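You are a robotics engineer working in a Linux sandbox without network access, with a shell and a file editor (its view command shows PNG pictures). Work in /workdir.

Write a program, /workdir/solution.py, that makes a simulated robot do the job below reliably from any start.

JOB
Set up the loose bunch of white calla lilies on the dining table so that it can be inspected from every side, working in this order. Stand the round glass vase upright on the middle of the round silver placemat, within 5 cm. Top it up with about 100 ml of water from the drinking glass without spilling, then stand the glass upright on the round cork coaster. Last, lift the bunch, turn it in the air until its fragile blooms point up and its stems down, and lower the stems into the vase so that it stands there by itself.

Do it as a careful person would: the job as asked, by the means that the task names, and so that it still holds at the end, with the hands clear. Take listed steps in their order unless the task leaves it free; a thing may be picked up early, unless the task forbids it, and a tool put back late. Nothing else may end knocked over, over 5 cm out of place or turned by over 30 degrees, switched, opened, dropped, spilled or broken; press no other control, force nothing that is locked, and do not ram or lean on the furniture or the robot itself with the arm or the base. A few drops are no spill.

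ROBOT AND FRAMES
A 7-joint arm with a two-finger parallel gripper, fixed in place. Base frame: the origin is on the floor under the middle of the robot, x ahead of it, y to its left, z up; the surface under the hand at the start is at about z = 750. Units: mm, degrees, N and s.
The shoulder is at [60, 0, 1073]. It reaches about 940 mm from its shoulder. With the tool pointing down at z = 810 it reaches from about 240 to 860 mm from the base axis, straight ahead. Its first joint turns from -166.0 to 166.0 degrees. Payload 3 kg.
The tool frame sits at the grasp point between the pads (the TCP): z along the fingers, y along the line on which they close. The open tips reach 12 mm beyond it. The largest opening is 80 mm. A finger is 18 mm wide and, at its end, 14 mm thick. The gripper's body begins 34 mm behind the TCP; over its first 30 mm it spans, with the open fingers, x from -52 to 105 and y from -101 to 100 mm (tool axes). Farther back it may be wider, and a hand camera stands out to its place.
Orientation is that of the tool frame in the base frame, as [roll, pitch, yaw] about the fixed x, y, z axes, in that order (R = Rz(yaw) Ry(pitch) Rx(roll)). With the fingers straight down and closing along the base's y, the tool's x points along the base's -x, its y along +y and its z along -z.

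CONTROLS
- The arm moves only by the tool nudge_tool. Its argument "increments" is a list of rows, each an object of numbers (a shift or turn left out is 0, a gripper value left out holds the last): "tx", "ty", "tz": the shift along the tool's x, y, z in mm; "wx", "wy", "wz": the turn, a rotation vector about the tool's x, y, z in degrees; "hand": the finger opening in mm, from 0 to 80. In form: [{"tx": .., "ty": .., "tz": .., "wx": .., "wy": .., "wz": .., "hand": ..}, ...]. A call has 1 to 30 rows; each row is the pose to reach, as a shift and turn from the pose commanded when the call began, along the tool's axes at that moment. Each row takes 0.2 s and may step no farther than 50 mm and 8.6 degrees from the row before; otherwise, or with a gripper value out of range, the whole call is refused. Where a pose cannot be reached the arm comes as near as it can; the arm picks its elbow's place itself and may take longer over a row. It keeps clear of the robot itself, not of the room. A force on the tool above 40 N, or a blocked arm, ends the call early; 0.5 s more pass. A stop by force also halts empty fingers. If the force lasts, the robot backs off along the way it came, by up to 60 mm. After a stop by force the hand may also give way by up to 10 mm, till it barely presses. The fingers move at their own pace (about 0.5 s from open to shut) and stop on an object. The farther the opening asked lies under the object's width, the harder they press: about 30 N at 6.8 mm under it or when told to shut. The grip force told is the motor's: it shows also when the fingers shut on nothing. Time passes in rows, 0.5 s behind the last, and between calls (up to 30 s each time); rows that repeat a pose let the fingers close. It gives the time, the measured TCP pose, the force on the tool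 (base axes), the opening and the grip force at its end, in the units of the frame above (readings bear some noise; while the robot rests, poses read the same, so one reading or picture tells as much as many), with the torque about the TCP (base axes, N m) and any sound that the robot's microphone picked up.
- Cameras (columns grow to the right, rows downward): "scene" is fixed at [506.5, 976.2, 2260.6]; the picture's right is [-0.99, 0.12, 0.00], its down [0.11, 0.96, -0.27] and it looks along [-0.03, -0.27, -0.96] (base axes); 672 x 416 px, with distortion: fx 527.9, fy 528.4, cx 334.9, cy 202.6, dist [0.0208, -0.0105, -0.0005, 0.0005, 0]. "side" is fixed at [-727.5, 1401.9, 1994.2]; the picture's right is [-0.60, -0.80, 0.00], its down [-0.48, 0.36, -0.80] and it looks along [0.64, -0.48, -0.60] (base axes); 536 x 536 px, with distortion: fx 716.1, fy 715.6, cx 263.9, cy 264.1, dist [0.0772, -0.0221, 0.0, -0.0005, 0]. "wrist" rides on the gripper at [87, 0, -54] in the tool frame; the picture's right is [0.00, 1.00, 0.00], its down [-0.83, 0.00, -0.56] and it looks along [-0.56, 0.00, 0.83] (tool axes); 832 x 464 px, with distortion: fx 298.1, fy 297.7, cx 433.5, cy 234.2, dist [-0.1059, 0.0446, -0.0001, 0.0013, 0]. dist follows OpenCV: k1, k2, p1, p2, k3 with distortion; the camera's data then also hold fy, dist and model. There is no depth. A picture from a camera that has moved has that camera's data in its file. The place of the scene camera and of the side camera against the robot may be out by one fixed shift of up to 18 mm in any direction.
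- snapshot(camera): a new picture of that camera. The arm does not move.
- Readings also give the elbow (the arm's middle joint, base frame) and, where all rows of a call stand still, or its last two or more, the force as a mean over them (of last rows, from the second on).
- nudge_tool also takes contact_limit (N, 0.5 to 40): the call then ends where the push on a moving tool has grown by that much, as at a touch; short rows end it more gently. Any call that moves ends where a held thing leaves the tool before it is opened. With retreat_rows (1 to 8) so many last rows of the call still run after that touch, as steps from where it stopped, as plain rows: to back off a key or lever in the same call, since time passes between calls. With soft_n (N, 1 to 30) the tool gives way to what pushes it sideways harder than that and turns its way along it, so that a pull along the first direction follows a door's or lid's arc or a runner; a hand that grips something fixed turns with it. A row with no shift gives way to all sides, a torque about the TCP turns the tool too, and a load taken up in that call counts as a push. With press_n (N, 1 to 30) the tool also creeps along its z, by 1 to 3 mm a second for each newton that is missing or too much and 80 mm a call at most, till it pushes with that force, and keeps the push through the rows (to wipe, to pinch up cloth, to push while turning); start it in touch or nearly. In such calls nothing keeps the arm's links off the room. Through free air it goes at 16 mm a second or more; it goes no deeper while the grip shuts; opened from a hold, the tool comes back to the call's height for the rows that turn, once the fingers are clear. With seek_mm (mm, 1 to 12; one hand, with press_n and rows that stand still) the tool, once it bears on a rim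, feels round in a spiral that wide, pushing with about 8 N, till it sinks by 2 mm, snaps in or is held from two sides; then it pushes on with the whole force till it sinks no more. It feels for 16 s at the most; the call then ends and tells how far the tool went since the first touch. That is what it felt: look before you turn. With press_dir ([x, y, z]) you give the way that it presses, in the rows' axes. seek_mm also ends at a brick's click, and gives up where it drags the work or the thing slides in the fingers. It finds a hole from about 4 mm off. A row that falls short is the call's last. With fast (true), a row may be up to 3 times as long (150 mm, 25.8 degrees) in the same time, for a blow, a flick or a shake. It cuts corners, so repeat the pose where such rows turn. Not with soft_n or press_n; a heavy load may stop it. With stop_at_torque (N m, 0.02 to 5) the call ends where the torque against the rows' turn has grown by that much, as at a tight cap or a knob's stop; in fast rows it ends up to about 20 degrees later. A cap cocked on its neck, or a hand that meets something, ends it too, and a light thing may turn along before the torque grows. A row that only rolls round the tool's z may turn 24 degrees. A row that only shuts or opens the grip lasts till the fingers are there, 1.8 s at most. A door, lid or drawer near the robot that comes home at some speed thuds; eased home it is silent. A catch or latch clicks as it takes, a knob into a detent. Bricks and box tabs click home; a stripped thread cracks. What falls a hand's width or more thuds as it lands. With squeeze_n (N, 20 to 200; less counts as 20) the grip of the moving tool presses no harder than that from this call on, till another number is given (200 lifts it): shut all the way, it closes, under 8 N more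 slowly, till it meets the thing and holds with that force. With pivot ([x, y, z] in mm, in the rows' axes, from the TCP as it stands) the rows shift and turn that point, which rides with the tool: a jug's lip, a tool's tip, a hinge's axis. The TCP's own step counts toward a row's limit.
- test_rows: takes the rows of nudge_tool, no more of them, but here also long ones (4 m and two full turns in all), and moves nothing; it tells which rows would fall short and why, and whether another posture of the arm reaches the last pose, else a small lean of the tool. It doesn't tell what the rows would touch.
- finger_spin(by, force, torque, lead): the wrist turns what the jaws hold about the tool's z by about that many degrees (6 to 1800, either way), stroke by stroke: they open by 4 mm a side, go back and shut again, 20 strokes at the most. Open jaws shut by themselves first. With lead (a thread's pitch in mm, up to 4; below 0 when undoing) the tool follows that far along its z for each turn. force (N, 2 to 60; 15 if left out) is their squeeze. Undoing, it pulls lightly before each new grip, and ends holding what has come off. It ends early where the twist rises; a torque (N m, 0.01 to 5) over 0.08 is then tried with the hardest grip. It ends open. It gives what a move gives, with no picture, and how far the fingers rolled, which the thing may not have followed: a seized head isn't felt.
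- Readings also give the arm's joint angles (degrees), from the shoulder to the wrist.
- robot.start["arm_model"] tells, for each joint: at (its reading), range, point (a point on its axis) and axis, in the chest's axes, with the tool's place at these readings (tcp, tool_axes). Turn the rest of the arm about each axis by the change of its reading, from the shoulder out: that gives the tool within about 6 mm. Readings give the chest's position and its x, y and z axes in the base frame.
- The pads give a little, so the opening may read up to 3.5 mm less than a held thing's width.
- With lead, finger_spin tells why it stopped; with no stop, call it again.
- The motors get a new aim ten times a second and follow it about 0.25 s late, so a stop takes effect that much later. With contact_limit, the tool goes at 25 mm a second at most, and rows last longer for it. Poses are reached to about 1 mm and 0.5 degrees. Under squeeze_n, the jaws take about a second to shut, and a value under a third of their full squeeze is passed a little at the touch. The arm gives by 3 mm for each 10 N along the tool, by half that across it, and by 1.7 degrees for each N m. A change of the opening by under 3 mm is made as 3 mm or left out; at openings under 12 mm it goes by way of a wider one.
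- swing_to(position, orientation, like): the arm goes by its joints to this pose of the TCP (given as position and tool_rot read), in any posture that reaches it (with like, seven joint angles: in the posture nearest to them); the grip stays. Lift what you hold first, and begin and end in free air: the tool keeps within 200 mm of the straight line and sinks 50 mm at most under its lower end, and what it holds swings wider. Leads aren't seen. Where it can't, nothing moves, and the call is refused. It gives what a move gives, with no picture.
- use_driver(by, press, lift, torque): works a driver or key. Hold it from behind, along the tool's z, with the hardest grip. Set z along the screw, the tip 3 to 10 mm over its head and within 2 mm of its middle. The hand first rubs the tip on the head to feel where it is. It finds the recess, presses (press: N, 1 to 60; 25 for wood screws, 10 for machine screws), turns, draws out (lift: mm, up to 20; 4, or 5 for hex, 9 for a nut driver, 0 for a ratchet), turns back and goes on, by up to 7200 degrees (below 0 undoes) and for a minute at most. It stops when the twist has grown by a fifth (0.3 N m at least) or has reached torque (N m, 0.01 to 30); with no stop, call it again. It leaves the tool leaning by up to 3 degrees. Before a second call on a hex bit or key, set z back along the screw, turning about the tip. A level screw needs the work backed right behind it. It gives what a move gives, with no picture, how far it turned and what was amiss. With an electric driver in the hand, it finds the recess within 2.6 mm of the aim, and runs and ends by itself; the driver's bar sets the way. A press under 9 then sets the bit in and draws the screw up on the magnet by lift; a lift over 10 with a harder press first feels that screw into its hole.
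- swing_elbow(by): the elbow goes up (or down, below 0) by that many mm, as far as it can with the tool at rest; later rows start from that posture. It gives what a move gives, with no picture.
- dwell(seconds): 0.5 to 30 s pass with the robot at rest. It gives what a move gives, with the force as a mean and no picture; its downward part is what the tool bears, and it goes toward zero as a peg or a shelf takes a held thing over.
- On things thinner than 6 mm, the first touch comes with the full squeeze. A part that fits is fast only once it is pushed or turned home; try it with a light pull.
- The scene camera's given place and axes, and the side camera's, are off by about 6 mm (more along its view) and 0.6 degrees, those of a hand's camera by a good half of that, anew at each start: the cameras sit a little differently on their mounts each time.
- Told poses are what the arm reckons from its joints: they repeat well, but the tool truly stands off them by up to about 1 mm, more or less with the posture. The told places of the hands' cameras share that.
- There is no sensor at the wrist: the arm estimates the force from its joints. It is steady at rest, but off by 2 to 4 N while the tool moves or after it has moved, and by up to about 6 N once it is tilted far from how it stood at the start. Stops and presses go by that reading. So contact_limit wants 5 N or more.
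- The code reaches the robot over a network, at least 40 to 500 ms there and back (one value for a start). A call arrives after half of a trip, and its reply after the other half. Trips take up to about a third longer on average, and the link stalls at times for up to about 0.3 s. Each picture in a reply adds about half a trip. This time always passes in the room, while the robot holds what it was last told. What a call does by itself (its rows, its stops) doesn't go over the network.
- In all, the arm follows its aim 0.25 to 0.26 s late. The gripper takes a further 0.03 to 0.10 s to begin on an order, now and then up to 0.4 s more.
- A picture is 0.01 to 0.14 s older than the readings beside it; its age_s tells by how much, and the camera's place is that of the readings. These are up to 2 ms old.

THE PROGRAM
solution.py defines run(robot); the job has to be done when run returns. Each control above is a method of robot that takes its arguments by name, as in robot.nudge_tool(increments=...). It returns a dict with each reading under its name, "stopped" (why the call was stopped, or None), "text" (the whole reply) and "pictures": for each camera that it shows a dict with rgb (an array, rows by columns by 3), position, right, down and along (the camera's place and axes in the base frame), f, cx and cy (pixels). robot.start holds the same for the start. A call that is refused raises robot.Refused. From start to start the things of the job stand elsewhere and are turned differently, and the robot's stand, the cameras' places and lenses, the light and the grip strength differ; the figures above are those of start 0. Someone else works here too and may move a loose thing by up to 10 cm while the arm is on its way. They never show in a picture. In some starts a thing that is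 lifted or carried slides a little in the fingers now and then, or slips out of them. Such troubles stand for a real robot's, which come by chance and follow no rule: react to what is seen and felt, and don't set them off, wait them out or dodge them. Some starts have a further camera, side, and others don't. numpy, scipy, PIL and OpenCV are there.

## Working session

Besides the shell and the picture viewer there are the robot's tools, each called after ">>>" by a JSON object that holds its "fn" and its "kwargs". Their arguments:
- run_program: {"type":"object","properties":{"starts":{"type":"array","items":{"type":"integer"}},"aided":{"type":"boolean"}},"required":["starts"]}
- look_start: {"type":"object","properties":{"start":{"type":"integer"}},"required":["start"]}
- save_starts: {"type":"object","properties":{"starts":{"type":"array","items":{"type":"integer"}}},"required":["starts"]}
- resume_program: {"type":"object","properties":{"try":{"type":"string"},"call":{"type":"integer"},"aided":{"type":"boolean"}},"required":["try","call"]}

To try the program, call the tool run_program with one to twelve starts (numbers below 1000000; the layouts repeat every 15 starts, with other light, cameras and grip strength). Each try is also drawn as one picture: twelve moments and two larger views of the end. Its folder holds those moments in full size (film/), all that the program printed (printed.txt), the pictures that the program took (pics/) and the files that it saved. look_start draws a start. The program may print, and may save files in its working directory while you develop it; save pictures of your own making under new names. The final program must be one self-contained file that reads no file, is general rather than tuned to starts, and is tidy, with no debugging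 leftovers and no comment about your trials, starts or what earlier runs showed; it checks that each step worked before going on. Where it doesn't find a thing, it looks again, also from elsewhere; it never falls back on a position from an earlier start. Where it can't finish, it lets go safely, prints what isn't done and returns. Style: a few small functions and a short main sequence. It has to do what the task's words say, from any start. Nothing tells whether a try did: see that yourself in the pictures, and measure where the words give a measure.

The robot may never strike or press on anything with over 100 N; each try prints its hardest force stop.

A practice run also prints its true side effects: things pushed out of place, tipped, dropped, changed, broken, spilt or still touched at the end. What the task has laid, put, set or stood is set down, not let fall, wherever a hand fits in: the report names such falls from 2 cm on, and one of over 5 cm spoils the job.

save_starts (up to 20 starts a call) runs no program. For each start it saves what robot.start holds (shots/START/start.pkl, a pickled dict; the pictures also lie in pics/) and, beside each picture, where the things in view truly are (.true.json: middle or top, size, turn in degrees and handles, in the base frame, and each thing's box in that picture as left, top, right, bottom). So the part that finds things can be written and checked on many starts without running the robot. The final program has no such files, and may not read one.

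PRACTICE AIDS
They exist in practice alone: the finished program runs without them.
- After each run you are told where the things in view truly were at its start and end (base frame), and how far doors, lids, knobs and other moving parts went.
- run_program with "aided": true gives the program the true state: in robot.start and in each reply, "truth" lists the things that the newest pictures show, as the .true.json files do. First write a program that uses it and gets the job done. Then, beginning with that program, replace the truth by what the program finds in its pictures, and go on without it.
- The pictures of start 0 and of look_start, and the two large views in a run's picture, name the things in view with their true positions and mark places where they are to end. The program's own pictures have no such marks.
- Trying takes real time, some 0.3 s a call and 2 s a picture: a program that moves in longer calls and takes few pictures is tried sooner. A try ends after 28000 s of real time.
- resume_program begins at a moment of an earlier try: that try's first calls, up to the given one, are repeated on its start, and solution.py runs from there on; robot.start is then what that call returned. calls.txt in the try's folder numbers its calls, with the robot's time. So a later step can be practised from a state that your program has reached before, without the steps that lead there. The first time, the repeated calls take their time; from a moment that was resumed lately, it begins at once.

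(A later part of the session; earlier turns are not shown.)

```bash
cd /workdir; cat src/c_view.py src/d_finders.py
```

```text
# ---------------------------------------------------------------- pictures

def sample(image, uv):
    """The image's values at these pixels; zero outside of it."""
    flat = np.asarray(uv, np.float32).reshape(-1, 2)
    rows = np.vstack([flat, np.zeros((-len(flat) % 1024, 2), np.float32)]).reshape(-1, 1024, 2)
    values = cv2.remap(image, rows, None, cv2.INTER_LINEAR, borderValue=0)
    return values.reshape((-1,) + image.shape[2:])[:len(flat)].reshape(uv.shape[:-1] + image.shape[2:])


def blurred(image, sigma):
    return cv2.GaussianBlur(image.astype(np.float32), (0, 0), sigma)


def in_parts(score, candidates):
    return np.concatenate([score(candidates[k:k + 4000]) for k in range(0, len(candidates), 4000)])


def best_fit(score, centre, reach, step, halvings=3):
    """Searches a grid and climbs on in ever smaller steps; gives the best parameters and their score."""
    candidates, step = grid(centre, reach, step), np.asarray(step, float)
    centre = candidates[in_parts(score, candidates).argmax()]
    for _ in range(40):
        candidates = grid(centre, step, step)
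        scores = score(candidates)
        if scores.max() > scores[len(scores) // 2]:
            centre = candidates[scores.argmax()]
        elif halvings:
            step, halvings = step / 2, halvings - 1
        else:
            break
    return centre, scores.max()


class View:
    """A picture with its camera, which has a tint and, on the wrist, a mounting error."""

    def __init__(self, picture, tint=(0, 0), mount=None):
        self.rgb, self.tint, self.on_wrist = np.asarray(picture['rgb']), tint, mount is not None
        self.pose = frame(picture['position'], np.array([picture['right'], picture['down'], picture['along']]).T)
        self.pose = self.pose @ frame(mount) if self.on_wrist else self.pose
        self.focus = np.array([picture['f'], picture.get('fy', picture['f'])])
        self.centre = np.array([picture['cx'], picture['cy']])
        self.dist = picture.get('dist', np.zeros(5))

    def project(self, points):
        c = (points - spot(self.pose)) @ self.pose[:3, :3]
        xy = c[..., :2] / np.maximum(c[..., 2:], 1)
        k1, k2, p1, p2, k3 = self.dist
        r2 = (xy * xy).sum(-1, keepdims=True)
        bent = xy * (1 + r2 * (k1 + r2 * (k2 + r2 * k3)) + 2 * (xy @ [p2, p1])[..., None]) + r2 * [p2, p1]
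        return np.where((c[..., 2:] > 1) & (r2 < 4), self.centre + self.focus * bent, -1e4)

    def flat(self, points):
        """Where points lie in a picture of half the size and without distortion."""
        c = (points - spot(self.pose)) @ self.pose[:3, :3]
        return np.clip((self.centre + self.focus * c[..., :2] / np.maximum(c[..., 2:], 3)) / 2, -3000, 3000)

    def flattened(self, image):
        """The image at half the size and without distortion; zero where the fingers may be."""
        height, width = image.shape[:2]
        xy = (np.dstack(np.meshgrid(np.arange(0, width, 2), np.arange(0, height, 2))) - self.centre) / self.focus
        rays = placed(self.pose, 100 * np.dstack([xy, np.ones(xy.shape[:2])]))
        return sample(image, self.project(rays)) * ((xy[..., 1:] < 0.25) | (not self.on_wrist))

    @lru_cache(12)
    def colour(self, blur):
        """For each pixel, as logarithms: its light, green over red, and green over blue."""
        logs = np.log(blurred(self.rgb, blur) + 10)
        return np.dstack([logs.mean(2), logs[..., 1:2] - logs[..., ::2] - np.float32(self.tint)])

    @lru_cache(12)
    def edges(self, blur):
        """How clearly an edge runs through each pixel, as a vector at twice the edge's angle."""
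        light = blurred(np.sqrt(self.rgb + 8.), 0.8)
        gx, gy = cv2.Sobel(light, -1, 1, 0), cv2.Sobel(light, -1, 0, 1)
        xx, yy, xy = (gx * gx).sum(2), (gy * gy).sum(2), (gx * gy).sum(2)
        return blurred(np.dstack([yy - xx, -2 * xy]) / (xx + yy + 6 * np.percentile(xx + yy, 30))[..., None], blur)

    def along_edges(self, loops, blur):
        """At each point of closed curves: up to 1 where an edge runs along the curve, down to -1 where it runs across."""
        uv = self.project(loops)
        du, dv = np.moveaxis(np.roll(uv, 1, -2) - np.roll(uv, -1, -2), -1, 0)
        edge = sample(self.edges(blur), uv)
        return (edge[..., 0] * (du * du - dv * dv) + edge[..., 1] * 2 * du * dv) / (du * du + dv * dv + 1e-9)


def tint_of(picture):
    """The camera's colour cast, judged by the dark, slightly purple table top."""
    colour = View(picture).colour(1.5)
    table = (np.abs(colour - [3.8, 0, 0]) < [0.6, 0.2, 0.2]).all(2)
    return np.median(colour[table][:, 1:], 0) + [0.04, 0.035] if table.any() else np.zeros(2)


def mount_error(picture):
    """How far the wrist camera sits off its told place, judged by the edges of the open pads."""
    view = View(picture)
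    view.pose = EYE
    t = np.linspace(0.08, 0.92, 12)[:, None]
    edges = np.vstack([[8.8, 49, -5.6] + t * [0, 0, 15], [8.8, 48.2, -5.6] + t * [-17, 0, 0]])
    edges = np.vstack([edges, edges * [1, -1, 1]])
    outward = np.sign(edges[:, 1:2]) * [0, 1, 0]
    light = np.sqrt(blurred(view.rgb.mean(2), 1))

    def contrast(errors, width):
        points = edges - (errors @ EYE[:3, :3].T)[:, None]
        outside, inside = (sample(light, view.project(points + w * outward)) for w in (width, -width))
        return np.minimum(outside - inside, 6).mean(1)

    rough, _ = best_fit(lambda errors: contrast(errors, 1.5), [0, 0, 0], [12, 14, 22], [1, 1, 2], 0)
    return best_fit(lambda errors: contrast(errors, 0.6), rough, [1.5, 2.4, 4], [0.3, 0.3, 0.5], 1)[0]


# ---------------------------------------------------------------- finding things
# Each like_ function tells, for many poses, how much a view looks as if the thing were there (up to about 1).
# With slack, in mm, it is content with poses that far off.

def on_rings(view, poses, blur, radii, height, n):
    """The colours on circles about a thing's axis, and whether all of them are in the picture."""
    colours = np.array([sample(view.colour(blur), view.project(placed(poses, ring(radius, height, n)))) for radius in radii])
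    return np.moveaxis(colours, -1, 0), (colours[..., 0] > 2).all(0)


def like_mat(view, poses, slack):
    """A disc that is lighter than the table."""
    (light, _, _), seen = on_rings(view, poses, 2, (110, 186 - slack, 198 + slack), MAT_TOP, 32)
    return (seen * np.clip((light[:2].min(0) - light[2]) / 0.8, -0.4, 1)).mean(1)


def like_coaster(view, poses, slack):
    """An orange disc."""
    (light, over_red, over_blue), seen = on_rings(view, poses, 1, (25, 47 - slack, 53 + slack), COASTER_TOP - 1, 20)
    orange = np.clip(np.minimum(over_blue - over_red, 2.2 * over_blue) / 0.45, 0, 1) * np.clip((light - 4.1) / 0.6, 0, 1)
    return (seen * (orange[:2].min(0) - orange[2])).mean(1)


def like_vase(view, poses, slack):
    """A bright rim."""
    radii = VASE_RIM + np.array([0, -1, 1]) * (6 + slack / 2)
    (light, _, _), seen = on_rings(view, poses, 0.7 + slack / 4, radii, VASE_TOP - 2.5, 32)
    return (seen * np.clip((light[0] - light[1:].max(0)) / 0.35, -0.6, 1)).mean(1)


def like_glass(view, poses, slack):
    """The edges of rim and foot."""
    rim, foot = (view.along_edges(placed(poses, ring(*circle, 24)), 1 + slack / 3).mean(1) for circle in ((35.3, GLASS_TOP), (31.5, 2)))
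    return 0.7 * rim + 0.3 * foot


def like_held_glass(view, poses, slack):
    """The two edges of the rim, from close by."""
    radii = [35.1] if slack else [34.2, 36]
    return np.mean([view.along_edges(placed(poses, ring(r, GLASS_TOP, 72)), 1.2 + slack).mean(1) for r in radii], 0)


@lru_cache(12)
def plant_colours(view):
    """How much each pixel looks like stem, and like bloom."""
    _, over_red, over_blue = np.moveaxis(view.colour(1.2), -1, 0)
    plant = np.clip(np.minimum(over_red + 0.09, over_blue - 0.04) / 0.04, -1, 1)
    green = np.clip(np.minimum(over_red - 0.22, over_blue - 0.25) / 0.08, -1, 1)
    return view.flattened(np.dstack([plant + 2 * green, np.minimum(plant, 0.3 - 0.7 * green)]))


def draw_bunch(view, pose):
    """Where the view would show stem, and where bloom."""
    pieces, drawing = placed(pose, PIECES), np.zeros(plant_colours(view).shape, np.uint8)
    corners, rays = np.int32(8 * view.flat(pieces)), pieces - spot(view.pose)
    ahead = (rays @ view.pose[:3, 2]).max(1) > 5
    for k in np.argsort(-norm(rays, axis=2).mean(1)):
        if ahead[k]:
            cv2.fillConvexPoly(drawing, cv2.convexHull(corners[k]), (1, 0) if k < 40 else (0, 1), shift=3)
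    return drawing


def like_bunch(view, poses, slack):
    """Cream blooms on green stems: with slack at a few points, without it all over."""
    colours = plant_colours(view)
    if slack:
        blooms, stems, around = (sample(colours, view.flat(placed(poses, points))) for points in (
            bloom_points([0.9], [0.7], 1), FLOWERS[:, :2].reshape(-1, 3), ring(270, 200, 16)))
        return 0.6 * blooms[..., 1].mean(1) + 0.2 * np.maximum(stems[..., 0], 0).mean(1) - 0.4 * np.maximum(around[..., 1], 0).mean(1)
    area = np.count_nonzero(colours * draw_bunch(view, poses[len(poses) // 2]))
    return np.array([np.vdot(colours, draw_bunch(view, pose)) for pose in poses]) / (area + 1500)


# For each thing: how it looks, the steps to search in (x, y and perhaps the turn), and the likeness that is enough.
LOOKS = {'mat': (like_mat, [16, 16], 0.4), 'coaster': (like_coaster, [10, 10], 0.3), 'vase': (like_vase, [5, 5], 0.42),
         'glass': (like_glass, [5, 5], 0.39), 'bunch': (like_bunch, [24, 24, 15], 0.5)}


def moved(pose, changes):
    """The pose shifted along x and y, and turned about z, x and y, as far as the changes go."""
    x, y, yaw, roll, pitch = np.pad(changes, [(0, 0), (0, 5 - changes.shape[1])]).T
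    return frame(spot(pose) + np.c_[x, y, 0 * x], spin(0, roll) @ spin(1, pitch) @ spin(2, yaw) @ pose[:3, :3])


def refine(name, views, pose, reach=0, step=None):
    """The pose close by that fits all views best, and its likeness in the two that show it best."""
    like, coarse, _ = LOOKS[name]
    step, reach = np.array(step or coarse) / 4, 0 if name == 'bunch' else reach
    change, _ = best_fit(lambda changes: sum(like(view, moved(pose, changes), 0) for view in views), 0 * step, reach, step)
    poses = moved(pose, change[None])
    return poses[0], np.sort([like(view, poses, 0)[0] for view in views])[-2:].mean()


def locate(name, views, near, reach, avoid=()):
    """The likeliest pose of a standing thing that is within reach of a pose and not at those to avoid, and its likeness."""
    like, step, _ = LOOKS[name]
    poses = moved(near, grid(0, [reach, reach, 180][:len(step)], step))
    poses = poses[np.all([apart(poses, near) < reach + 1, *(apart(poses, other) > 75 for other in avoid)], 0)]
    scores = np.sort([in_parts(lambda part: like(view, part, 0.6 * step[0]), poses) for view in views], 0)[-2:].mean(0)
    peaks = []
    for _ in range(4):
        peaks.append(poses[scores.argmax()])
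        scores[(apart(poses, peaks[-1]) < 3 * step[0]) & (poses[:, :3, 0] @ peaks[-1][:3, 0] > 0.8)] = -1
    return max((refine(name, views, pose, step[0]) for pose in peaks), key=lambda found: found[1])


def in_the_fingers(name, view, tool, grip):
    """Where a held thing is, which may have slid or swung round the pads since it had that grip; and its likeness."""
    about = frame(placed(inv(grip), UP[None] * GLASS_TOP)[0] if name == 'glass' else 0 * UP)

    def poses(changes):
        return tool @ about @ frame(changes[:, :3], spin(1, changes[:, 3])) @ inv(about) @ inv(grip)

    if name == 'glass':
        rough, _ = best_fit(lambda changes: like_held_glass(view, poses(changes), 1.8), [0] * 4, [24, 0, 21, 20], [1.5, 1, 1.5, 4], 0)
        change, likeness = best_fit(lambda changes: like_held_glass(view, poses(changes), 0), rough, [2, 1.5, 2, 4], [0.7, 0.75, 0.7, 1.3])
    else:
        like = LOOKS[name][0]
        change, likeness = best_fit(lambda changes: like(view, poses(changes), 0), [0] * 4, [8, 0, 8, 4], [4, 1, 4, 4])
    return poses(change[None])[0], likeness


def water_level(view, glass):
    """The height of the water's edge in the glass, or None. Lower edges are its floor, seen through the water."""
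    levels = np.arange(4, 95, 0.5)
    loops = placed(glass, levels[:, None] * UP)[:, None] + ring(glass_bore(levels), 0 * levels, 72)
    edge = np.max([view.along_edges(loops + shift @ glass[:3, :3].T, 1).mean(1) for shift in grid(0, [1.4, 0.7, 0], 0.7)], 0)
    peaks = levels[(edge > 0.38) & (edge == ndimage.maximum_filter1d(edge, 9))]
    return peaks.max() if len(peaks) else None


class Clutter:
    """Whatever else the scene camera shows on the table, taken to be about as high as it is wide and to lean out a little."""
    CELL, REACH = 5, 1100

    def __init__(self, view, q, things):
        seen_mat, _ = locate('mat', [view], things['mat'], 40)
        view.pose = frame(spot(things['mat']) - spot(seen_mat)) @ view.pose
        light, _, over_blue = np.moveaxis(view.colour(1), -1, 0)
        table = np.median(sample(light.copy(), view.project(placed(things['mat'], ring(240, 0)))))
        other = np.uint8((light > table + 0.55) & ((over_blue < 0.06) | (view.rgb.min(2) > 240)))
        known = [(arm_balls(q), RADII + 55), (placed(tool_pose(q), HAND), 65), (between(SHOULDER, SHOULDER - 320 * UP, 6), 150),
                 (placed(things['mat'], ring(MAT_RADIUS - 100, 0)), 115), (spot(things['coaster'])[None], COASTER_RADIUS + 25)]
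        for points, radii in known + [(placed(things[name], outline), 50) for name, outline in OUTLINES.items()]:
            for centre, radius in zip(view.project(points), radii * view.focus[0] / norm(points - spot(view.pose), axis=1)):
                cv2.circle(other, centre.astype(int).tolist(), int(radius), 0, -1)
        side = 2 * self.REACH // self.CELL + 1
        cells = grid([*SHOULDER[:2], TABLE], [self.REACH, self.REACH, 0], self.CELL).reshape(side, side, 3)
        taken = sample(other, np.clip(view.project(cells), 0, np.array(other.shape[::-1]) - 1)) > 0
        taken = ndimage.binary_opening(ndimage.binary_fill_holes(ndimage.binary_closing(taken, iterations=4)), iterations=2)
        blobs, count = ndimage.label(taken)
        inside = self.CELL * ndimage.distance_transform_edt(taken)
        outside, nearest = ndimage.distance_transform_edt(~taken, self.CELL, return_indices=True)
        heights = np.minimum(3 * ndimage.maximum(inside, blobs, np.arange(count + 1)), 250)
        self.map = np.dstack([outside - inside, heights[blobs[tuple(nearest)]]])

    def __call__(self, points):
        """The distance from points to it; below zero inside."""
        index = np.clip(np.rint((points - SHOULDER + self.REACH) / self.CELL).astype(int), 0, len(self.map) - 1)
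        aside, height = np.moveaxis(self.map[index[..., 0], index[..., 1]], -1, 0)
        up = points[..., 2] - TABLE
        return np.maximum(aside - 0.2 * np.minimum(up, height), 2 * (up - height))
```

```bash
cd /workdir; cat src/e_arm.py src/f_room.py src/g_look.py
```

```text
# ---------------------------------------------------------------- the robot

class Arm:
    """The robot's controls, in terms of poses."""

    def __init__(self, robot):
        self.robot, self.state = robot, robot.start
        self.tints, self.mount_errors = {}, []

    @property
    def pose(self):
        return frame(self.state['position'], Rotation.from_euler('xyz', self.state['tool_rot'], degrees=True).as_matrix())

    @property
    def joints(self):
        return np.array(self.state['joint angles'], float)

    @property
    def gap(self):
        return self.state['finger_gap']

    def call(self, control, **arguments):
        try:
            self.state = getattr(self.robot, control)(**arguments)
        except self.robot.Refused as refusal:
            raise Trouble(f'{control} was refused: {refusal}')

    def follow(self, path, **options):
        """Runs through the poses; tells why it was stopped, if it was."""
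        for first in range(0, len(path), 30):
            rows = [np.r_[spot(T), turn_of(T[:3, :3])].tolist() for T in inv(self.pose) @ np.array(path[first:first + 30])]
            self.call('nudge_tool', increments=[dict(zip(('tx', 'ty', 'tz', 'wx', 'wy', 'wz'), row)) for row in rows], **options)
            if self.state['stopped']:
                return self.state['stopped']

    def move(self, *way, step=20, **options):
        for goal in way:
            stopped = self.follow(leg(self.pose, goal, step, eased=True), **options)
            if stopped or norm(spot(self.pose) - spot(goal)) > 8:
                raise Trouble(stopped or 'the hand fell short')

    def grip(self, gap):
        if abs(gap - self.gap) > 1.5:
            self.call('nudge_tool', increments=[{'hand': float(gap)}] * 3)

    def swing(self, *stops):
        """Goes straight through the joint angles, in parts short enough to be foreseeable."""
        legs = zip([self.joints, *stops], stops)
        for part in np.vstack([between(a, b, 2 + int(np.abs(b - a).max() / 45))[1:] for a, b in legs]):
            T = tool_pose(part)
            angles = Rotation.from_matrix(T[:3, :3]).as_euler('xyz', degrees=True)
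            self.call('swing_to', position=spot(T).tolist(), orientation=angles.tolist(), like=part.tolist())
            if self.state['stopped']:
                raise Trouble(self.state['stopped'])

    def look(self, camera='wrist'):
        picture = self.robot.snapshot(camera=camera)['pictures'][camera]
        if camera not in self.tints:
            self.tints[camera] = tint_of(picture)
        if camera == 'wrist' and self.gap > 79 and len(self.mount_errors) < 5:
            self.mount_errors.append(mount_error(picture))
        return View(picture, self.tints[camera], np.median(self.mount_errors or [0 * UP], 0) if camera == 'wrist' else None)


# ---------------------------------------------------------------- free space

def together(*clearances):
    """A little under the least of several clearances, so that each of them counts."""
    return sum(np.maximum(c, 0.01) ** -2 for c in clearances) ** -0.5


class Room:
    """Where the things are, and how much room a movement has among them."""

    def __init__(self, ahead, things=(), clutter=()):
        self.ahead, self.things, self.clutter = unit(ahead * [1, 1, 0]), dict(things), list(clutter)
        self.views = {}

    def __getitem__(self, name):
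        return self.things[name]

    def but(self, **things):
        """The room with things at other poses, or with None gone."""
        return Room(self.ahead, {**self.things, **things}, self.clutter)

    def standing(self, name, pose):
        """The pose at the height of what the thing stands on there."""
        under = {'mat': (MAT_RADIUS, MAT_TOP), 'coaster': (COASTER_RADIUS, COASTER_TOP)} if name in OUTLINES else {}
        tops = [top for other, (radius, top) in under.items() if other in self.things and apart(pose, self[other]) < radius]
        return raised(pose, TABLE + max(tops, default=0) - pose[2, 3])

    def free(self, points, radii=0., spare=()):
        """The room round balls at these points. Clutter, whose shape is a guess, never quite bars the way."""
        distances = [to_post(points, MAST, 30, 2000), 360 + (points - SHOULDER) @ self.ahead]
        distances += [to_thing(name, pose, points) for name, pose in self.things.items()
                      if name in OUTLINES and name not in spare and pose is not None]
        if 'bunch' not in self.things:
            distances.append(points[..., 2] - TABLE - 310)
        room = np.min(distances, 0) - radii
        for to_clutter in self.clutter:
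            guess = to_clutter(points) - radii
            room = np.minimum(room, np.maximum(guess, 10 * np.exp(np.minimum(guess - 10, 0) / 30)))
        return room

    def for_arm(self, q):
        """In each posture, the arm's room to things, to the table, to itself and to its joints' ends."""
        balls = arm_balls(q)
        return np.array([self.free(balls, RADII).min(-1), (balls[..., 2] - TABLE - RADII).min(-1),
                         (to_post(balls[..., 9:, :], SHOULDER, 105, 80) - RADII[9:]).min(-1),
                         4 * np.minimum(q - LOWEST, HIGHEST - q).min(-1)])

    def for_hand(self, poses, shape, spare=()):
        points = placed(poses, shape)
        return np.minimum(self.free(points, spare=spare), to_post(points, SHOULDER, 105, 80)).min(-1)

    def in_the_air(self, q):
        poses, shape = tool_pose(q), np.vstack([HAND, fingers(80)])
        return np.min([*self.for_arm(q), self.for_hand(poses, shape), placed(poses, shape)[..., 2].min(-1) - TABLE], 0)

    def rate(self, starts, way, spare=(), load=None):
        """For each starting posture, the clearance along a way of the tool, and the posture at its end.

        The hand may come near the things in spare; load is the name of what it holds and its grip on that.
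        """
        path, shape = path_along(way), np.vstack([HAND, fingers(50)])
        if load:
            name, grip = load
            shape, spare = np.vstack([shape, placed(inv(grip), OUTLINES[name])]), (*spare, name)
        clearances = [self.for_hand(path, shape, spare).min()]
        if clearances[0] <= 0 or not len(starts):
            return np.zeros(len(starts)), starts
        q, miss = track(starts, path)
        clearances += list((self.but(**{name: None}) if load else self).for_arm(q).min(-1))
        if load:
            balls = placed(grip @ inv(path), arm_balls(q))
            clearances.append((to_thing(name, np.eye(4), balls) - RADII).min((1, 2)))
        return np.where(miss < 3, together(*clearances), 0), q[:, -1]


def route(room, start, goal):
    """Postures by which the arm gets to the goal through free air, the higher the less room there is; or None."""
    def high(q, share):
        return q + share * np.array([0, -10 - q[1], 0, 90 - q[3], 0, 0, 0])

    needed = min(35, room.in_the_air(np.array([start, goal])).min() - 4)
    shares = (0.3, 0.6, 1)
    for detour in [[], *([high((start + goal) / 2, s)] for s in shares), *([high(start, s), high(goal, s)] for s in shares)]:
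        stops = [start, *detour, goal]
        if room.in_the_air(np.vstack([between(a, b, 25) for a, b in zip(stops, stops[1:])])).min() > needed:
            return stops[1:]


def travel(arm, room, options):
    """Takes the arm to the best of the options (clearance, posture, plan) that it can get to; gives the plan."""
    def merit(option):
        return np.log(min(option[0], 40)) - np.abs(option[1] - arm.joints).max() / 900

    for _, q, plan in sorted((option for option in options if option[0] > 2.5), key=merit, reverse=True)[:30]:
        stops = route(room, arm.joints, q)
        if stops:
            arm.swing(*stops)
            return plan
    raise Trouble('there is no clear way')


def ways_in(room, name, way_out, most=6):
    """The best postures for a grip on a thing: their clearances, the postures at the grip and those above."""
    starts = postures(way_out[0], 3)
    clearances, above = room.rate(starts, way_out, spare=[name])
    chosen = []
    for k in np.argsort(-clearances):
        if clearances[k] > 2.5 and len(chosen) < most and all(np.abs(starts[k] - starts[j]).max() > 20 for j in chosen):
            chosen.append(k)
    return clearances[chosen], starts[chosen], above[chosen]


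def best_carry(room, starts, start, goal, load):
    """A low way for the load between two poses, wide or a little higher if the straight one has little room.

    Gives for each starting posture the clearance and the posture at the end, then the load's poses.
    """
    halfway = frame((spot(start) + spot(goal)) / 2, turn(turn_of(goal[:3, :3] @ start[:3, :3].T) / 2) @ start[:3, :3])
    aside = np.cross(UP, unit(spot(goal) - spot(start)))
    ways = [[start, goal]] + [[start, frame(aside * by) @ halfway, goal] for by in (-70, 70, -140, 140, -210, 210)]
    best = None
    for way in map(np.array, ways + [[start, raised(start, 28), raised(goal, 28), goal]]):
        clearances, ends = room.rate(starts, way @ load[1], load=load)
        if best is None or clearances.max() > best[0].max() + 3:
            best = clearances, ends, way
        if best[0].max() > 10:
            break
    return best


def best_of(options, ample):
    """Of options (clearance for each posture, plan), tried until one is ample: the best clearances and the best plan."""
    clearances, best = -1, None
    for option, plan in options:
        best = plan if option.max() > np.max(clearances) else best
        clearances = np.maximum(clearances, option)
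        if clearances.max() > ample:
            break
    return clearances, best


def facing(pose, az):
    return frame(spot(pose), spin(2, az))


def outward(pose):
    """The pose turned away from the shoulder."""
    return facing(pose, bearing(spot(pose) - SHOULDER))


# ---------------------------------------------------------------- looking

WORTH_SEEING = {'mat': ring(120, 0, 3), 'coaster': ring(0, 0, 2), 'vase': ring(0, 100, 2), 'glass': ring(0, 80, 2),
                'bunch': np.vstack([ring(0, 30, 2), ring(130, 240, 4)])}


def look_down_on(arm, room, targets, earlier=()):
    """Takes a wrist picture of these points from above, from another place than the earlier views."""
    rng = np.random.default_rng(len(earlier) + int(arm.state['time']))
    around = np.r_[bearing(targets.mean(0) - SHOULDER), 0, 0, 100, 0, 90, -40]
    q = np.vstack([arm.joints + rng.normal(size=(30000, 7)) * [25, 25, 10, 25, 25, 30, 50],
                   around + rng.normal(size=(60000, 7)) * [20, 35, 10, 35, 20, 35, 90]])
    q = q[((q > LOWEST + 10) & (q < HIGHEST - 10)).all(1)]
    eyes = tool_pose(q) @ EYE
    seen = (targets - spot(eyes)[:, None]) @ eyes[:, :3, :3]
    x, y = np.moveaxis(seen[..., :2] / np.maximum(seen[..., 2:], 1), -1, 0)
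    unseen = np.maximum(np.abs(x) - 0.9, 0) + np.maximum(np.abs(y + 0.22) - 0.3, 0)
    rays = spot(eyes)[:, None] - targets
    cost = (norm(rays, axis=-1) + 0.5 * norm(rays[..., :2], axis=-1) + 1000 * unseen).mean(1)
    cost += 0.7 * np.abs(q - arm.joints).max(1) + 4 * np.maximum(TABLE + 370 - spot(eyes)[:, 2], 0)
    for view in earlier:
        cost += 3 * np.maximum(170 - apart(eyes, view.pose), 0)
    best = np.argsort(cost)[:500]
    best = best[room.in_the_air(q[best]) > 40]
    if 'bunch' in room.things:
        sights = targets + between(0 * rays[best], rays[best], 12)
        cost[best] += 400 * (to_thing('bunch', room['bunch'], sights).min(0) < 40).mean(1)
    for k in best[np.argsort(cost[best])]:
        stops = route(room, arm.joints, q[k])
        if stops:
            arm.swing(*stops)
            return arm.look()
    raise Trouble('there is no place to look from')


def guess(arm, room, name):
    """Where to look for a thing: where the scene camera shows it, or else among the other things."""
    if name != 'glass':
        pose, likeness = locate(name, [arm.look('scene')], frame([*SHOULDER[:2], TABLE]), 1000)
        if likeness > 0.35:
            return pose
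    others = [spot(pose) for other, pose in room.things.items() if other not in (name, 'bunch')]
    return frame([*np.mean(others or [spot(arm.pose)], 0)[:2], TABLE])


def survey(arm, room, *names):
    """Looks from above, from ever new places, until two views agree on where each of the things stands."""
    views, missing, rng = [], list(names), np.random.default_rng(0)
    expected = {name: room[name] if name in room.things else guess(arm, room, name) for name in names}
    for attempt in range(9):
        if attempt == 3:
            expected = {name: guess(arm, room, name) for name in missing}
        stray = heading(rng.uniform(0, 360)) * 60 * max(attempt - 4, 0)
        targets = np.vstack([placed(expected[name], WORTH_SEEING[name]) for name in missing]) + stray
        views.append(look_down_on(arm, room, targets, views))
        for name in list(missing) if attempt else ():
            avoid = [room[other] for other in ('vase', 'mat') if other in room.things and name == 'glass']
            reach = 140 if name in room.things and attempt < 3 else 600
            pose, likeness = locate(name, views[-3:], room.standing(name, expected[name]), reach, avoid)
            if likeness > LOOKS[name][2]:
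                room.things[name], _ = refine(name, views[-3:], room.standing(name, pose))
                room.views[name] = views[-3:]
                missing.remove(name)
        if not missing:
            return
    raise Trouble(f'the {missing[0]} is not to be seen standing anywhere')


def look_again(arm, room, name):
    """Makes sure that a thing is still there, if it is in view, and refines its place."""
    view = arm.look()
    if np.mean(sample(view.flattened(view.colour(1))[..., 0].copy(), view.flat(placed(room[name], OUTLINES[name]))) > 0) > 0.25:
        pose, likeness = refine(name, [view], room[name], 20)
        if likeness < 0.75 * LOOKS[name][2] or apart(pose, room[name]) > 20 or pose[:3, 0] @ room[name][:3, 0] < 0.985:
            raise Trouble(f'the {name} is no longer where it was')
        room.views[name] = room.views[name][-2:] + [view]
        room.things[name], _ = refine(name, room.views[name], pose)


def first_survey(arm, room):
    """Finds all things of the job, and the clutter round them."""
    scenes = [(arm.look('scene'), arm.joints)]
    survey(arm, room, 'mat', 'coaster', 'vase', 'glass')
    room.ahead = unit((spot(room['vase']) - SHOULDER) * [1, 1, 0])
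    survey(arm, room, 'bunch')
    scenes.append((arm.look('scene'), arm.joints))
    room.clutter = [Clutter(view, q, room.things) for view, q in scenes]
```

```bash
cd /workdir; cat src/h_hold.py src/j_run.py src/z_log.py
```

```text
# ---------------------------------------------------------------- holding a thing

# For each thing: the opening to come and go with, the one asked for the grip, the range that shows a hold,
# and the degrees by which the fingers have room to rise when the thing has swung round in them.
HOLDS = {'vase': (45, 80, (66, 76), 6), 'glass': (80, 0, (61, 73), 9), 'bunch': (26, 0, (8, 10.6), 4)}


class Hold:
    """The hand at a thing. Its way is a list of tool poses in the thing's frame, from the grip outward."""

    def __init__(self, arm, room, name, way):
        self.arm, self.room, self.name, self.way = arm, room, name, way
        self.open, self.shut, self.gaps, self.play = HOLDS[name]
        self.grip, self.trail, self.way_out = way[0], [], []
        self.view, self.seen, self.bias = None, None, None

    @property
    def pose(self):
        return self.arm.pose @ inv(self.grip)

    def take(self):
        arm, room, name, way = self.arm, self.room, self.name, self.way
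        arm.grip(self.open)
        for k in range(len(way) - 1, 0, -1):
            arm.move(room[name] @ way[k], step=20 if k > 2 else 8)
            self.way_out = room[name] @ way[k:]
            look_again(arm, room, name)
        arm.move(room[name] @ way[1])
        arm.move(room[name] @ way[0], step=4, contact_limit=12)
        arm.grip(self.shut)
        self.trail = [room[name]]
        self.check()

    def check(self):
        """Feels that the thing is still held, and looks whether it sits in the fingers as it did at first."""
        if not self.gaps[0] < self.arm.gap < self.gaps[1]:
            self.trail, self.way_out = [], self.pose @ self.way[1:]
            raise Trouble(f'the {self.name} is not in the fingers')
        self.view = self.arm.look()
        self.seen, likeness = in_the_fingers(self.name, self.view, self.arm.pose, self.grip)
        if likeness > 0.3:
            self.bias = inv(self.seen) @ self.pose if self.bias is None else self.bias
            grip = inv(self.seen @ self.bias) @ self.arm.pose
            slip = inv(self.grip) @ grip
            if max(norm(spot(slip)), norm(turn_of(slip[:3, :3]))) > 2.5:
                self.grip = grip

    def tool_for(self, pose):
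        """The tool's pose that brings the thing's foot there, and the thing as upright as the hand has room for."""
        swing = turn_of(self.way[0][:3, :3] @ self.grip[:3, :3].T)
        rises = self.grip[2, 2] > self.way[0][2, 2]
        lean = swing * max(0, 1 - (self.play if rises else 25) / (norm(swing) + 1e-9))
        return pose @ frame(UP * 35 * np.radians(norm(lean)), turn(lean)) @ self.grip

    def bring(self, start, goal, leg_length):
        for pose in leg(start, goal, leg_length):
            going_down = {'contact_limit': 15} if pose[2, 3] < start[2, 3] - 1 else {}
            self.arm.move(self.tool_for(pose), step=8, **going_down)
            self.check()

    def carry(self, *poses, leg_length=50):
        """Takes the thing through these poses in short legs, with a check after each."""
        for pose in poses:
            self.trail.append(pose)
            self.bring(self.trail[-2], pose, leg_length)

    def go_back(self):
        """Takes the thing back the way it came, to above where it stood."""
        if len(self.trail) > 2:
            self.trail[-1] = facing(self.pose, bearing(self.pose[:3, 0]))
        while len(self.trail) > 2:
            self.bring(self.trail.pop(), self.trail[-1], 50)

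    def put_down(self, goal):
        """Lowers the thing until it stands; what lean it has left is taken out as its foot comes to bear."""
        touch = self.tool_for(goal)
        stand = frame(spot(goal @ self.grip) - 2 * UP, touch[:3, :3])
        self.arm.follow(path_along([self.arm.pose, touch, stand], 2)[1:], contact_limit=12)
        if self.arm.pose[2, 3] > stand[2, 3] + 6:
            self.arm.follow(leg(self.arm.pose, stand, 1.5), contact_limit=12)
        if self.arm.pose[2, 3] > stand[2, 3] + 20:
            raise Trouble(f'something is in the way of the {self.name}')
        self.room.things[self.name], self.trail, self.way_out = goal, [], goal @ self.way[1:]

    def let_go(self):
        """Opens the fingers and withdraws, after putting back what they still hold."""
        try:
            if self.trail:
                self.go_back()
                self.put_down(self.trail[0])
        finally:
            self.arm.grip(self.open)
            self.arm.move(*self.way_out, step=10)


@contextmanager
def holding(arm, room, name, options):
    """Takes a thing by the best of the options (clearance, posture, (pose, way)), and lets go of it whatever happens."""
    room.things[name], way = travel(arm, room, options)
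    hold = Hold(arm, room, name, way)
    try:
        hold.take()
        yield hold
    finally:
        hold.let_go()


# ---------------------------------------------------------------- the job

def bunch_in_vase(room):
    return apart(room['bunch'], room['vase']) < 55


def take_stock(arm, room):
    """Finds out where everything stands now. The blooms hide the vase once the bunch is in it."""
    if not room.clutter:
        first_survey(arm, room)
    elif bunch_in_vase(room) and stands_in_vase(arm, room):
        survey(arm, room, 'mat', 'coaster', 'glass')
    else:
        survey(arm, room, 'mat', 'coaster', 'vase', 'glass')
        survey(arm, room, 'bunch')


def stands_in_vase(arm, room):
    """Whether the bunch is seen standing where it was seated, upright or leaning on the rim."""
    views = []
    for _ in range(2):
        views.append(look_down_on(arm, room, placed(room['bunch'], WORTH_SEEING['bunch']), views))
    rough, _ = best_fit(lambda changes: sum(like_bunch(view, moved(room['bunch'], changes), 0) for view in views),
                        [0] * 5, [0, 0, 20, 28, 28], [10, 10, 20, 7, 7], 0)
    room.things['bunch'], likeness = refine('bunch', views, moved(room['bunch'], rough[None])[0], step=[20, 20, 16, 16, 16])
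    return likeness > 0.4 and bunch_in_vase(room)


def still_to_do(room, water):
    """The parts of the job that are not done, in order, each with the step that does it."""
    known = len(room.things) == len(LOOKS)
    parts = [('stand the vase on the mat', stand_vase_on_mat, known and apart(room['vase'], room['mat']) < 42),
             ('top up the vase', pour_and_put_glass_away, water.enough),
             ('stand the glass on the coaster', pour_and_put_glass_away, known and apart(room['glass'], room['coaster']) < 14),
             ('stand the bunch in the vase', set_bunch_in_vase, known and bunch_in_vase(room))]
    return {part: step for part, step, done in parts if not done}


def run(robot):
    warnings.simplefilter('ignore')
    arm, water = Arm(robot), Water()
    room = Room(spot(arm.pose) - SHOULDER)
    arm.look()
    for _ in range(12):
        try:
            take_stock(arm, room)
            steps = list(still_to_do(room, water).values())
            if not steps:
                print(f'Done; {water.poured:.0f} ml went into the vase.')
                return
            steps[0](arm, room, water)
        except Trouble as trouble:
            print(f'Trying again: {trouble}.')
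    print('Not done:', ', '.join(still_to_do(room, water)) or 'the last check')


import pickle, time, traceback
NAMES = {'mat': 'round placemat', 'coaster': 'cork coaster', 'vase': 'glass vase', 'glass': 'drinking glass', 'bunch': 'calla lily bunch'}
LOG, TRUTH, TAG, TRACE = [], {}, [''], []
def note_truth(truth):
    for t in truth or ():
        for k, n in NAMES.items():
            if t['name'] == n and 'centre' in t: TRUTH[k] = t
def true_pose(name):
    t = TRUTH[name]; T = frame(np.r_[t['centre'][:2], TABLE], spin(2, t['yaw']))
    return T @ frame([13, -1, 0]) if name == 'bunch' else T
def tr(*a): TRACE.append(' '.join(map(str, a)))
class Spy:
    def __init__(self, robot):
        self.r, self.start, self.Refused, self.last = robot, robot.start, robot.Refused, robot.start
        note_truth(robot.start.get('truth'))
    def __getattr__(self, name):
        def call(**kw):
            reply = getattr(self.r, name)(**kw); old = dict(TRUTH); note_truth(reply.get('truth'))
            if name == 'snapshot':
                LOG.append(dict(camera=kw['camera'], tag=TAG[0], truth=dict(TRUTH), q=self.last['joint angles'], p=self.last['position'], rot=self.last['tool_rot'], gap=self.last['finger_gap'], time=self.last['time']))
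            else:
                self.last = reply
                if reply['stopped']:
                    tr('STOP', TAG[0], reply['time'], reply['stopped'][:90], np.round(reply['position']), reply['force'])
                    if 'as much as was asked' not in reply['stopped']: print(TRACE[-1])
                if name == 'swing_to' and np.abs(np.subtract(reply['joint angles'], kw['like'])).max() > 6: tr('swing off', np.subtract(reply['joint angles'], kw['like']).round())
            for k in old:
                d = np.subtract(TRUTH[k]['centre'], old[k]['centre'])
                if k != TAG[0] and norm(d) > 3:
                    tr('MOVED', k, d, 'in', TAG[0], 't', self.last['time'], 'tcp', np.round(self.last['position']), 'from', old[k]['centre'], 'yaw', old[k]['yaw'], TRUTH[k]['yaw'], 'pic', len(LOG)); print(TRACE[-1])
            return reply
        return call
def _err(room, n):
    if n not in TRUTH: return '%s %s' % (n[:2], spot(room[n]).round())
    d = spot(room[n]) - spot(true_pose(n))
    return '%s %.0f,%.0f' % (n[:2], d[0], d[1]) + (' %.0f°' % turn_of(room[n][:3, :3] @ true_pose(n)[:3, :3].T)[2] if n == 'bunch' else '')
def _wrap(name, after, owner=None):
    f = getattr(owner, name) if owner else globals()[name]
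    def g(*a, **k):
        t = time.process_time(); r = f(*a, **k); after(r, time.process_time() - t, *a); return r
    setattr(owner, name, g) if owner else globals().__setitem__(name, g)
_wrap('survey', lambda r, t, arm, room, *names: tr('survey t', arm.state['time'], 'pic', len(LOG), *[_err(room, n) for n in names], 'cpu %.0f' % t))
_wrap('locate', lambda r, t, name, views, *a: tr('   locate', name, len(views), spot(r[0]).round(), '%.2f' % r[1]))
_wrap('refine', lambda r, t, name, views, *a: len(views) == 1 and tr('   refine', name, spot(r[0]).round(), '%.2f' % r[1]))
_wrap('look_again', lambda r, t, arm, room, n: tr('  again pic', len(LOG), _err(room, n)))
_wrap('measure_water', lambda r, t, hold: (tr('water', r), WATER.append(r and round(r))))
_wrap('water_level', lambda r, t, *a: tr('   level', r, 'pic', len(LOG)))
_wrap('stands_in_vase', lambda r, t, arm, room: tr('in vase', r, spot(room['bunch']).round(), 'lean %.0f' % np.degrees(np.arccos(room['bunch'][2, 2]))))
_wrap('best_of', lambda r, t, *a: len(r[0]) == 1 and tr('  best_of %.1f cpu %.0f' % (r[0][0], t)))
_wrap('travel', lambda r, t, arm, room, options: tr('travel t', arm.state['time'], 'best %.1f' % max(o[0] for o in options), 'az %.0f' % bearing(r[0][:3, 0]), 'grip', spot(r[1][0]).round(), arm.joints.round()))
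_wrap('put_down', lambda r, t, h, goal: tr('put_down t', h.arm.state['time'], 'az %.0f' % bearing(goal[:3, 0]), 'off', (spot(h.arm.pose) - spot(goal @ h.grip)).round(1), h.arm.state['force']), Hold)
WATER, SLIP = [], {}
def _fingers(r, t, name, view, tool, grip):
    pose, s = r; T = TRUTH.get(name); g = inv(pose) @ tool
    tr('   held', name, 'pic', len(LOG), '%.2f' % s, 'tcp in thing', spot(g).round(1), 'dip %.1f' % -np.degrees(np.arcsin(g[2, 2])), 'tilt %.1f' % np.degrees(np.arccos(pose[2, 2])), 'low %.0f' % (pose[2, 3] - TABLE),
       *(['| true', T['tilt'], T['foot_top_z'][0] - 750, 'err', (placed(pose, UP[None] * 55)[0] - T['centre']).round() if name != 'bunch' else ''] if T else []))
_wrap('in_the_fingers', _fingers)
_wrap('check', lambda r, t, h: SLIP.__setitem__(h.name, '%.0fmm %.0f°' % (norm(spot(h.grip) - spot(h.way[0])), norm(turn_of(h.grip[:3, :3] @ h.way[0][:3, :3].T)))), Hold)
_holding = holding
def holding(arm, room, name, options):
    TAG[0] = name; return _holding(arm, room, name, options)
_run = run
def run(robot):
    try:
        _run(Spy(robot)); print('water', WATER, 'slip', SLIP, 'pics', len(LOG))
    finally:
        pickle.dump(LOG, open('log.pkl', 'wb')); open('trace.txt', 'w').write('\n'.join(TRACE) + '\n')
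```

```bash
cd /workdir; cat src/i_steps.py
```

```text
# ---------------------------------------------------------------- the vase

VASE_CARRY = 18


def vase_goal(room):
    """Near the middle of the mat: a little away from the bunch, to leave room for the wrist, or just within reach."""
    middle = spot(room['mat'])
    shift = SHOULDER - middle if apart(room['mat'], frame(SHOULDER)) > 790 else middle - spot(room['bunch'])
    return outward(frame(middle + 25 * heading(bearing(shift)) + UP * MAT_TOP))


def carry_to_mat(room, starts, vase, grip):
    return best_carry(room, starts, raised(vase, VASE_CARRY), raised(vase_goal(room), VASE_CARRY - MAT_TOP), ('vase', grip))


def plan_vase(room):
    """Ways to take the vase from inside, with the fingers as steep as the reach allows, and to carry it to the mat."""
    vase, options = outward(room['vase']), []
    for dip, rolls in ((90, range(0, 360, 30)), (84, (0, 180)), (77, (0, 180)), (68, (0, 180))):
        for roll in rolls:
            way = frame([[0, 0, 0], [0, 0, 35], [-15, 0, 90], [-50, 0, 170]]) @ frame(UP * (VASE_TOP - 4), tool_axes(0, dip, roll))
            coming, at_grip, above = ways_in(room, 'vase', vase @ way, most=12)
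            if len(coming):
                going, there, _ = carry_to_mat(room, at_grip, vase, way[0])
                leaving, _ = room.rate(there, vase_goal(room) @ way, spare=['vase'])
                options += [(c, q, (vase, way)) for c, q in zip(together(coming, going, leaving), above)]
        if any(option[0] > 8 for option in options):
            break
    return options


def stand_vase_on_mat(arm, room, water):
    with holding(arm, room, 'vase', plan_vase(room)) as hold:
        hold.carry(*carry_to_mat(room, arm.joints[None], room['vase'], hold.grip)[2])
        hold.put_down(vase_goal(room))


# ---------------------------------------------------------------- the glass

GLASS_WAY = frame([[-5, 0, 56], [-60, 0, 67], [-80, 0, 131], [-80, 0, 276]], tool_axes(0, 12))
GLASS_LOAD, GLASS_CARRY = ('glass', GLASS_WAY[0]), 28
LIP = np.array([GLASS_RADIUS, 0, GLASS_TOP])


class Water:
    """The ml that were in the glass at first, and those that have gone into the vase."""
    at_first, poured = None, 0.

    @property
    def enough(self):
        return self.poured > 0.87 * POUR_ML


def pouring(vase, tilt, swerve=0):
    """The glass's pose at a tilt toward the vase's x axis.

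    From 24 degrees on its lip is over the mouth, and it goes round the vase by swerve degrees.
    """
    lip = [-18 - 3.5 * max(24 - tilt, 0), 0, VASE_TOP + 13 + 36 / np.tan(np.radians(max(tilt, 24)))]
    return facing(vase, bearing(vase[:3, 0]) + swerve * np.clip((tilt - 24) / 55, 0, 1)) @ frame(lip, spin(1, tilt)) @ frame(-LIP)


def pours(room, starts, glass):
    """Ways to bring the glass low to the side of the vase and to pour away from the hand."""
    for az in bearing(glass[:3, 0]) + np.array(sorted(range(-120, 121, 15), key=abs)):
        vase = facing(room['vase'], az)
        beside = raised(pouring(vase, 0), vase[2, 3] + GLASS_CARRY - pouring(vase, 0)[2, 3])
        going, there, carry = best_carry(room, starts, raised(glass, GLASS_CARRY), beside, GLASS_LOAD)
        for swerve in (0, -40, 40) if going.max() > 2.5 else (0,):
            tilts = [beside] + [pouring(vase, tilt, swerve) for tilt in (0, 24, 45, 65, 85)]
            tilting, _ = room.rate(there, tilts @ GLASS_WAY[0], spare=['vase'], load=GLASS_LOAD)
            yield together(going, tilting), ([*carry, pouring(vase, 0)], az, swerve)
            if tilting.max() > 12:
                break


def set_downs(room, starts, glass):
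    """Ways to bring the glass to the coaster and to withdraw from it there."""
    for az in bearing(glass[:3, 0]) + np.array(sorted(range(-135, 136, 15), key=abs)):
        goal = raised(facing(room['coaster'], az), COASTER_TOP)
        going, there, carry = best_carry(room, starts, raised(glass, GLASS_CARRY), raised(goal, GLASS_CARRY - 4), GLASS_LOAD)
        leaving, _ = room.but(glass=goal).rate(there, goal @ GLASS_WAY, spare=['glass'])
        yield together(going, leaving), (carry, goal)


def plan_glass(room, water):
    """Ways to take the glass from the side from which the rest can be done."""
    grips = [(glass, *ways_in(room, 'glass', glass @ GLASS_WAY)) for glass in facing(room['glass'], np.arange(0, 360, 15))]
    options = []
    for glass, coming, at_grip, above in sorted(grips, key=lambda grip: -max(grip[1], default=0))[:8]:
        if len(coming):
            errands = [set_downs] if water.enough else [pours, set_downs]
            clearances = together(coming, *(best_of(errand(room, at_grip, glass), 12)[0] for errand in errands))
            options += [(c, q, (glass, GLASS_WAY)) for c, q in zip(clearances, above)]
    return options


def measure_water(hold):
    """The ml in the glass, looked at from several heights above where it stood."""
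    levels = []
    for height in (GLASS_CARRY, GLASS_CARRY - 8, GLASS_CARRY + 10, GLASS_CARRY):
        hold.bring(hold.pose, raised(hold.trail[0], height), 50)
        level = water_level(hold.view, hold.seen)
        agreeing = [other for other in levels if level is not None and abs(other - level) < 3]
        if agreeing:
            return water_up_to(np.mean(agreeing + [level]))
        levels += [] if level is None else [level]


def pour(hold, vase, swerve, now_ml, keep_ml):
    """Tilts the glass over the vase, in stages with a look between them, until keep_ml are left; then rights it."""
    def tilt_through(tilts, pause=0):
        path = path_along([hold.arm.pose] + [pouring(vase, tilt, swerve) @ hold.grip for tilt in tilts], 7)
        stopped = hold.arm.follow([*path[1:], *[path[-1]] * pause])
        hold.check()
        if stopped:
            raise Trouble(stopped)

    first, last = tilt_that_keeps(now_ml) - 8, tilt_that_keeps(keep_ml)
    try:
        tilt_through(np.linspace(0, 24, 16))
        tilt_through(np.linspace(24, first, 20))
        tilt_through(np.linspace(first, last - 5, 22))
        tilt_through(np.linspace(last - 5, last, 7), pause=12)
        tilt_through([last], pause=8)
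    finally:
        if hold.trail:
            tilt_through(np.linspace(np.degrees(np.arccos(hold.pose[2, 2])), 0, 8))


def top_up_vase(hold, water):
    arm, room = hold.arm, hold.room
    hold.carry(raised(room['glass'], GLASS_CARRY))
    for _ in range(3):
        now_ml = measure_water(hold)
        if now_ml is not None:
            water.at_first = water.at_first or now_ml
            water.poured = water.at_first - now_ml
        if water.enough:
            return
        clearance, (carry, az, swerve) = best_of(pours(room, arm.joints[None], room['glass']), 12)
        if now_ml is None or clearance < 2:
            raise Trouble('the water is not to be seen' if now_ml is None else 'there is no room to pour')
        hold.carry(*carry[1:])
        look_again(arm, room, 'vase')
        pour(hold, facing(room['vase'], az), swerve, now_ml, water.at_first - POUR_ML)
        water.poured = POUR_ML
        hold.go_back()


def pour_and_put_glass_away(arm, room, water):
    arm.grip(80)
    with holding(arm, room, 'glass', plan_glass(room, water)) as hold:
        if not water.enough:
            top_up_vase(hold, water)
        clearance, (carry, goal) = best_of(set_downs(room, arm.joints[None], room['glass']), 12)
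        if clearance < 2:
            raise Trouble('there is no room to put the glass down')
        hold.carry(*carry)
        hold.put_down(goal)


# ---------------------------------------------------------------- the bunch

OVER_THE_RIM = VASE_TOP + 28
# The bunch can be held, above the height of the vase's rim, by the bare part of either of two outer stems.
# For each grip, in the bunch's axes: the room between hand and blooms; the hand's side, dip and roll; the TCP;
# and the way out from under the blooms, as shifts and turns.
UNDER_THE_BLOOMS = [[28, 12, -5, -2, -4, -7], [74, 16, -8, -2, -10, -13], [135, 5, -2, 1, -17, -17], [210, 4, 48, 0, -17, -25]]
STEM_GRIPS = [
    (12, [18, -14, 21], [47, 39.5, 122], UNDER_THE_BLOOMS),
    (6, [15, -14, 23], [47, 39.5, 122], UNDER_THE_BLOOMS),
    (3, [12, -14, 25], [47, 39.5, 122], UNDER_THE_BLOOMS),
    (12, [75, -14, 20], [-14.5, 52, 122], [[0, 25, 1, 3, 1, 6], [-9, 52, 6, 3, 2, 22], [-38, 87, 7, 9, 2, 38], [-55, 156, 30, 13, 3, 45]]),
    (12, [88, -3, -165], [-15.5, 52, 123], [[-3, 38, 4, 4, -2, 4], [-18, 68, 4, 14, -6, 12], [-30, 92, 4, 20, -14, 21], [-33, 156, 20, 30, -16, 28]]),
    (5, [26, -3, -163], [47, 40.5, 123], [[25, 10, -3, 3, -12, -5], [57, 23, -3, 5, -19, -3], [100, 28, -2, 9, -26, 2], [165, 47, 25, 8, -24, 3]]),
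    (4, [44, -6, -179], [46, 42, 122], [[25, 27, 2, 6, -5, 4], [50, 49, 3, 13, -13, 2], [85, 50, 5, 14, -19, 3], [152, 52, 39, 16, -20, 3]]),
    (4, [127, -6, 171], [-17.5, 49, 123], [[-25, 38, 10, 4, -1, -2], [-40, 70, 11, 7, -2, -2], [-40, 94, 14, 13, -7, -2], [-57, 154, 46, 14, -11, -4]])]


def stem_way(angles, tcp, steps):
    axes = tool_axes(angles[0] + 180, *angles[1:])
    way = [frame(np.add(tcp, step[:3]), turn(step[3:]) @ axes) for step in [[0] * 6] + steps]
    return np.array(way + [raised(way[-1], 200)])


def seatings(room, starts, way):
    """Ways to bring the bunch into the vase, each with another turn, and to withdraw from it there."""
    bunch = room['bunch']
    for az in range(0, 360, 10):
        goal = raised(facing(room['vase'], az), VASE_FLOOR)
        carry = [bunch, raised(bunch, OVER_THE_RIM), raised(goal, OVER_THE_RIM - VASE_FLOOR), goal]
        going, there = room.rate(starts, carry @ way[0], spare=['vase'], load=('bunch', way[0]))
        leaving = room.but(bunch=goal).rate(there, goal @ way, spare=['bunch'])[0] if going.max() > 1 else going
        yield together(going, leaving), carry


def plan_bunch(room):
    """Ways to take the bunch by a stem from which it can be seated."""
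    options = []
    for at_blooms, *grip in STEM_GRIPS:
        way = stem_way(*grip)
        coming, at_grip, above = ways_in(room, 'bunch', room['bunch'] @ way)
        if len(coming):
            clearances = 2 * together(at_blooms, coming, best_of(seatings(room, at_grip, way), 20)[0])
            options += [(c, q, (room['bunch'], way)) for c, q in zip(clearances, above)]
        if any(option[0] > 7 for option in options):
            break
    return options


def set_bunch_in_vase(arm, room, water):
    with holding(arm, room, 'bunch', plan_bunch(room)) as hold:
        clearance, (bunch, lifted, over_vase, goal) = best_of(seatings(room, arm.joints[None], hold.way), 20)
        if clearance < 1:
            raise Trouble('there is no room to seat the bunch')
        hold.carry(raised(bunch, 20), lifted, over_vase, leg_length=110)
        hold.carry(raised(goal, 22))
        hold.put_down(goal)
```

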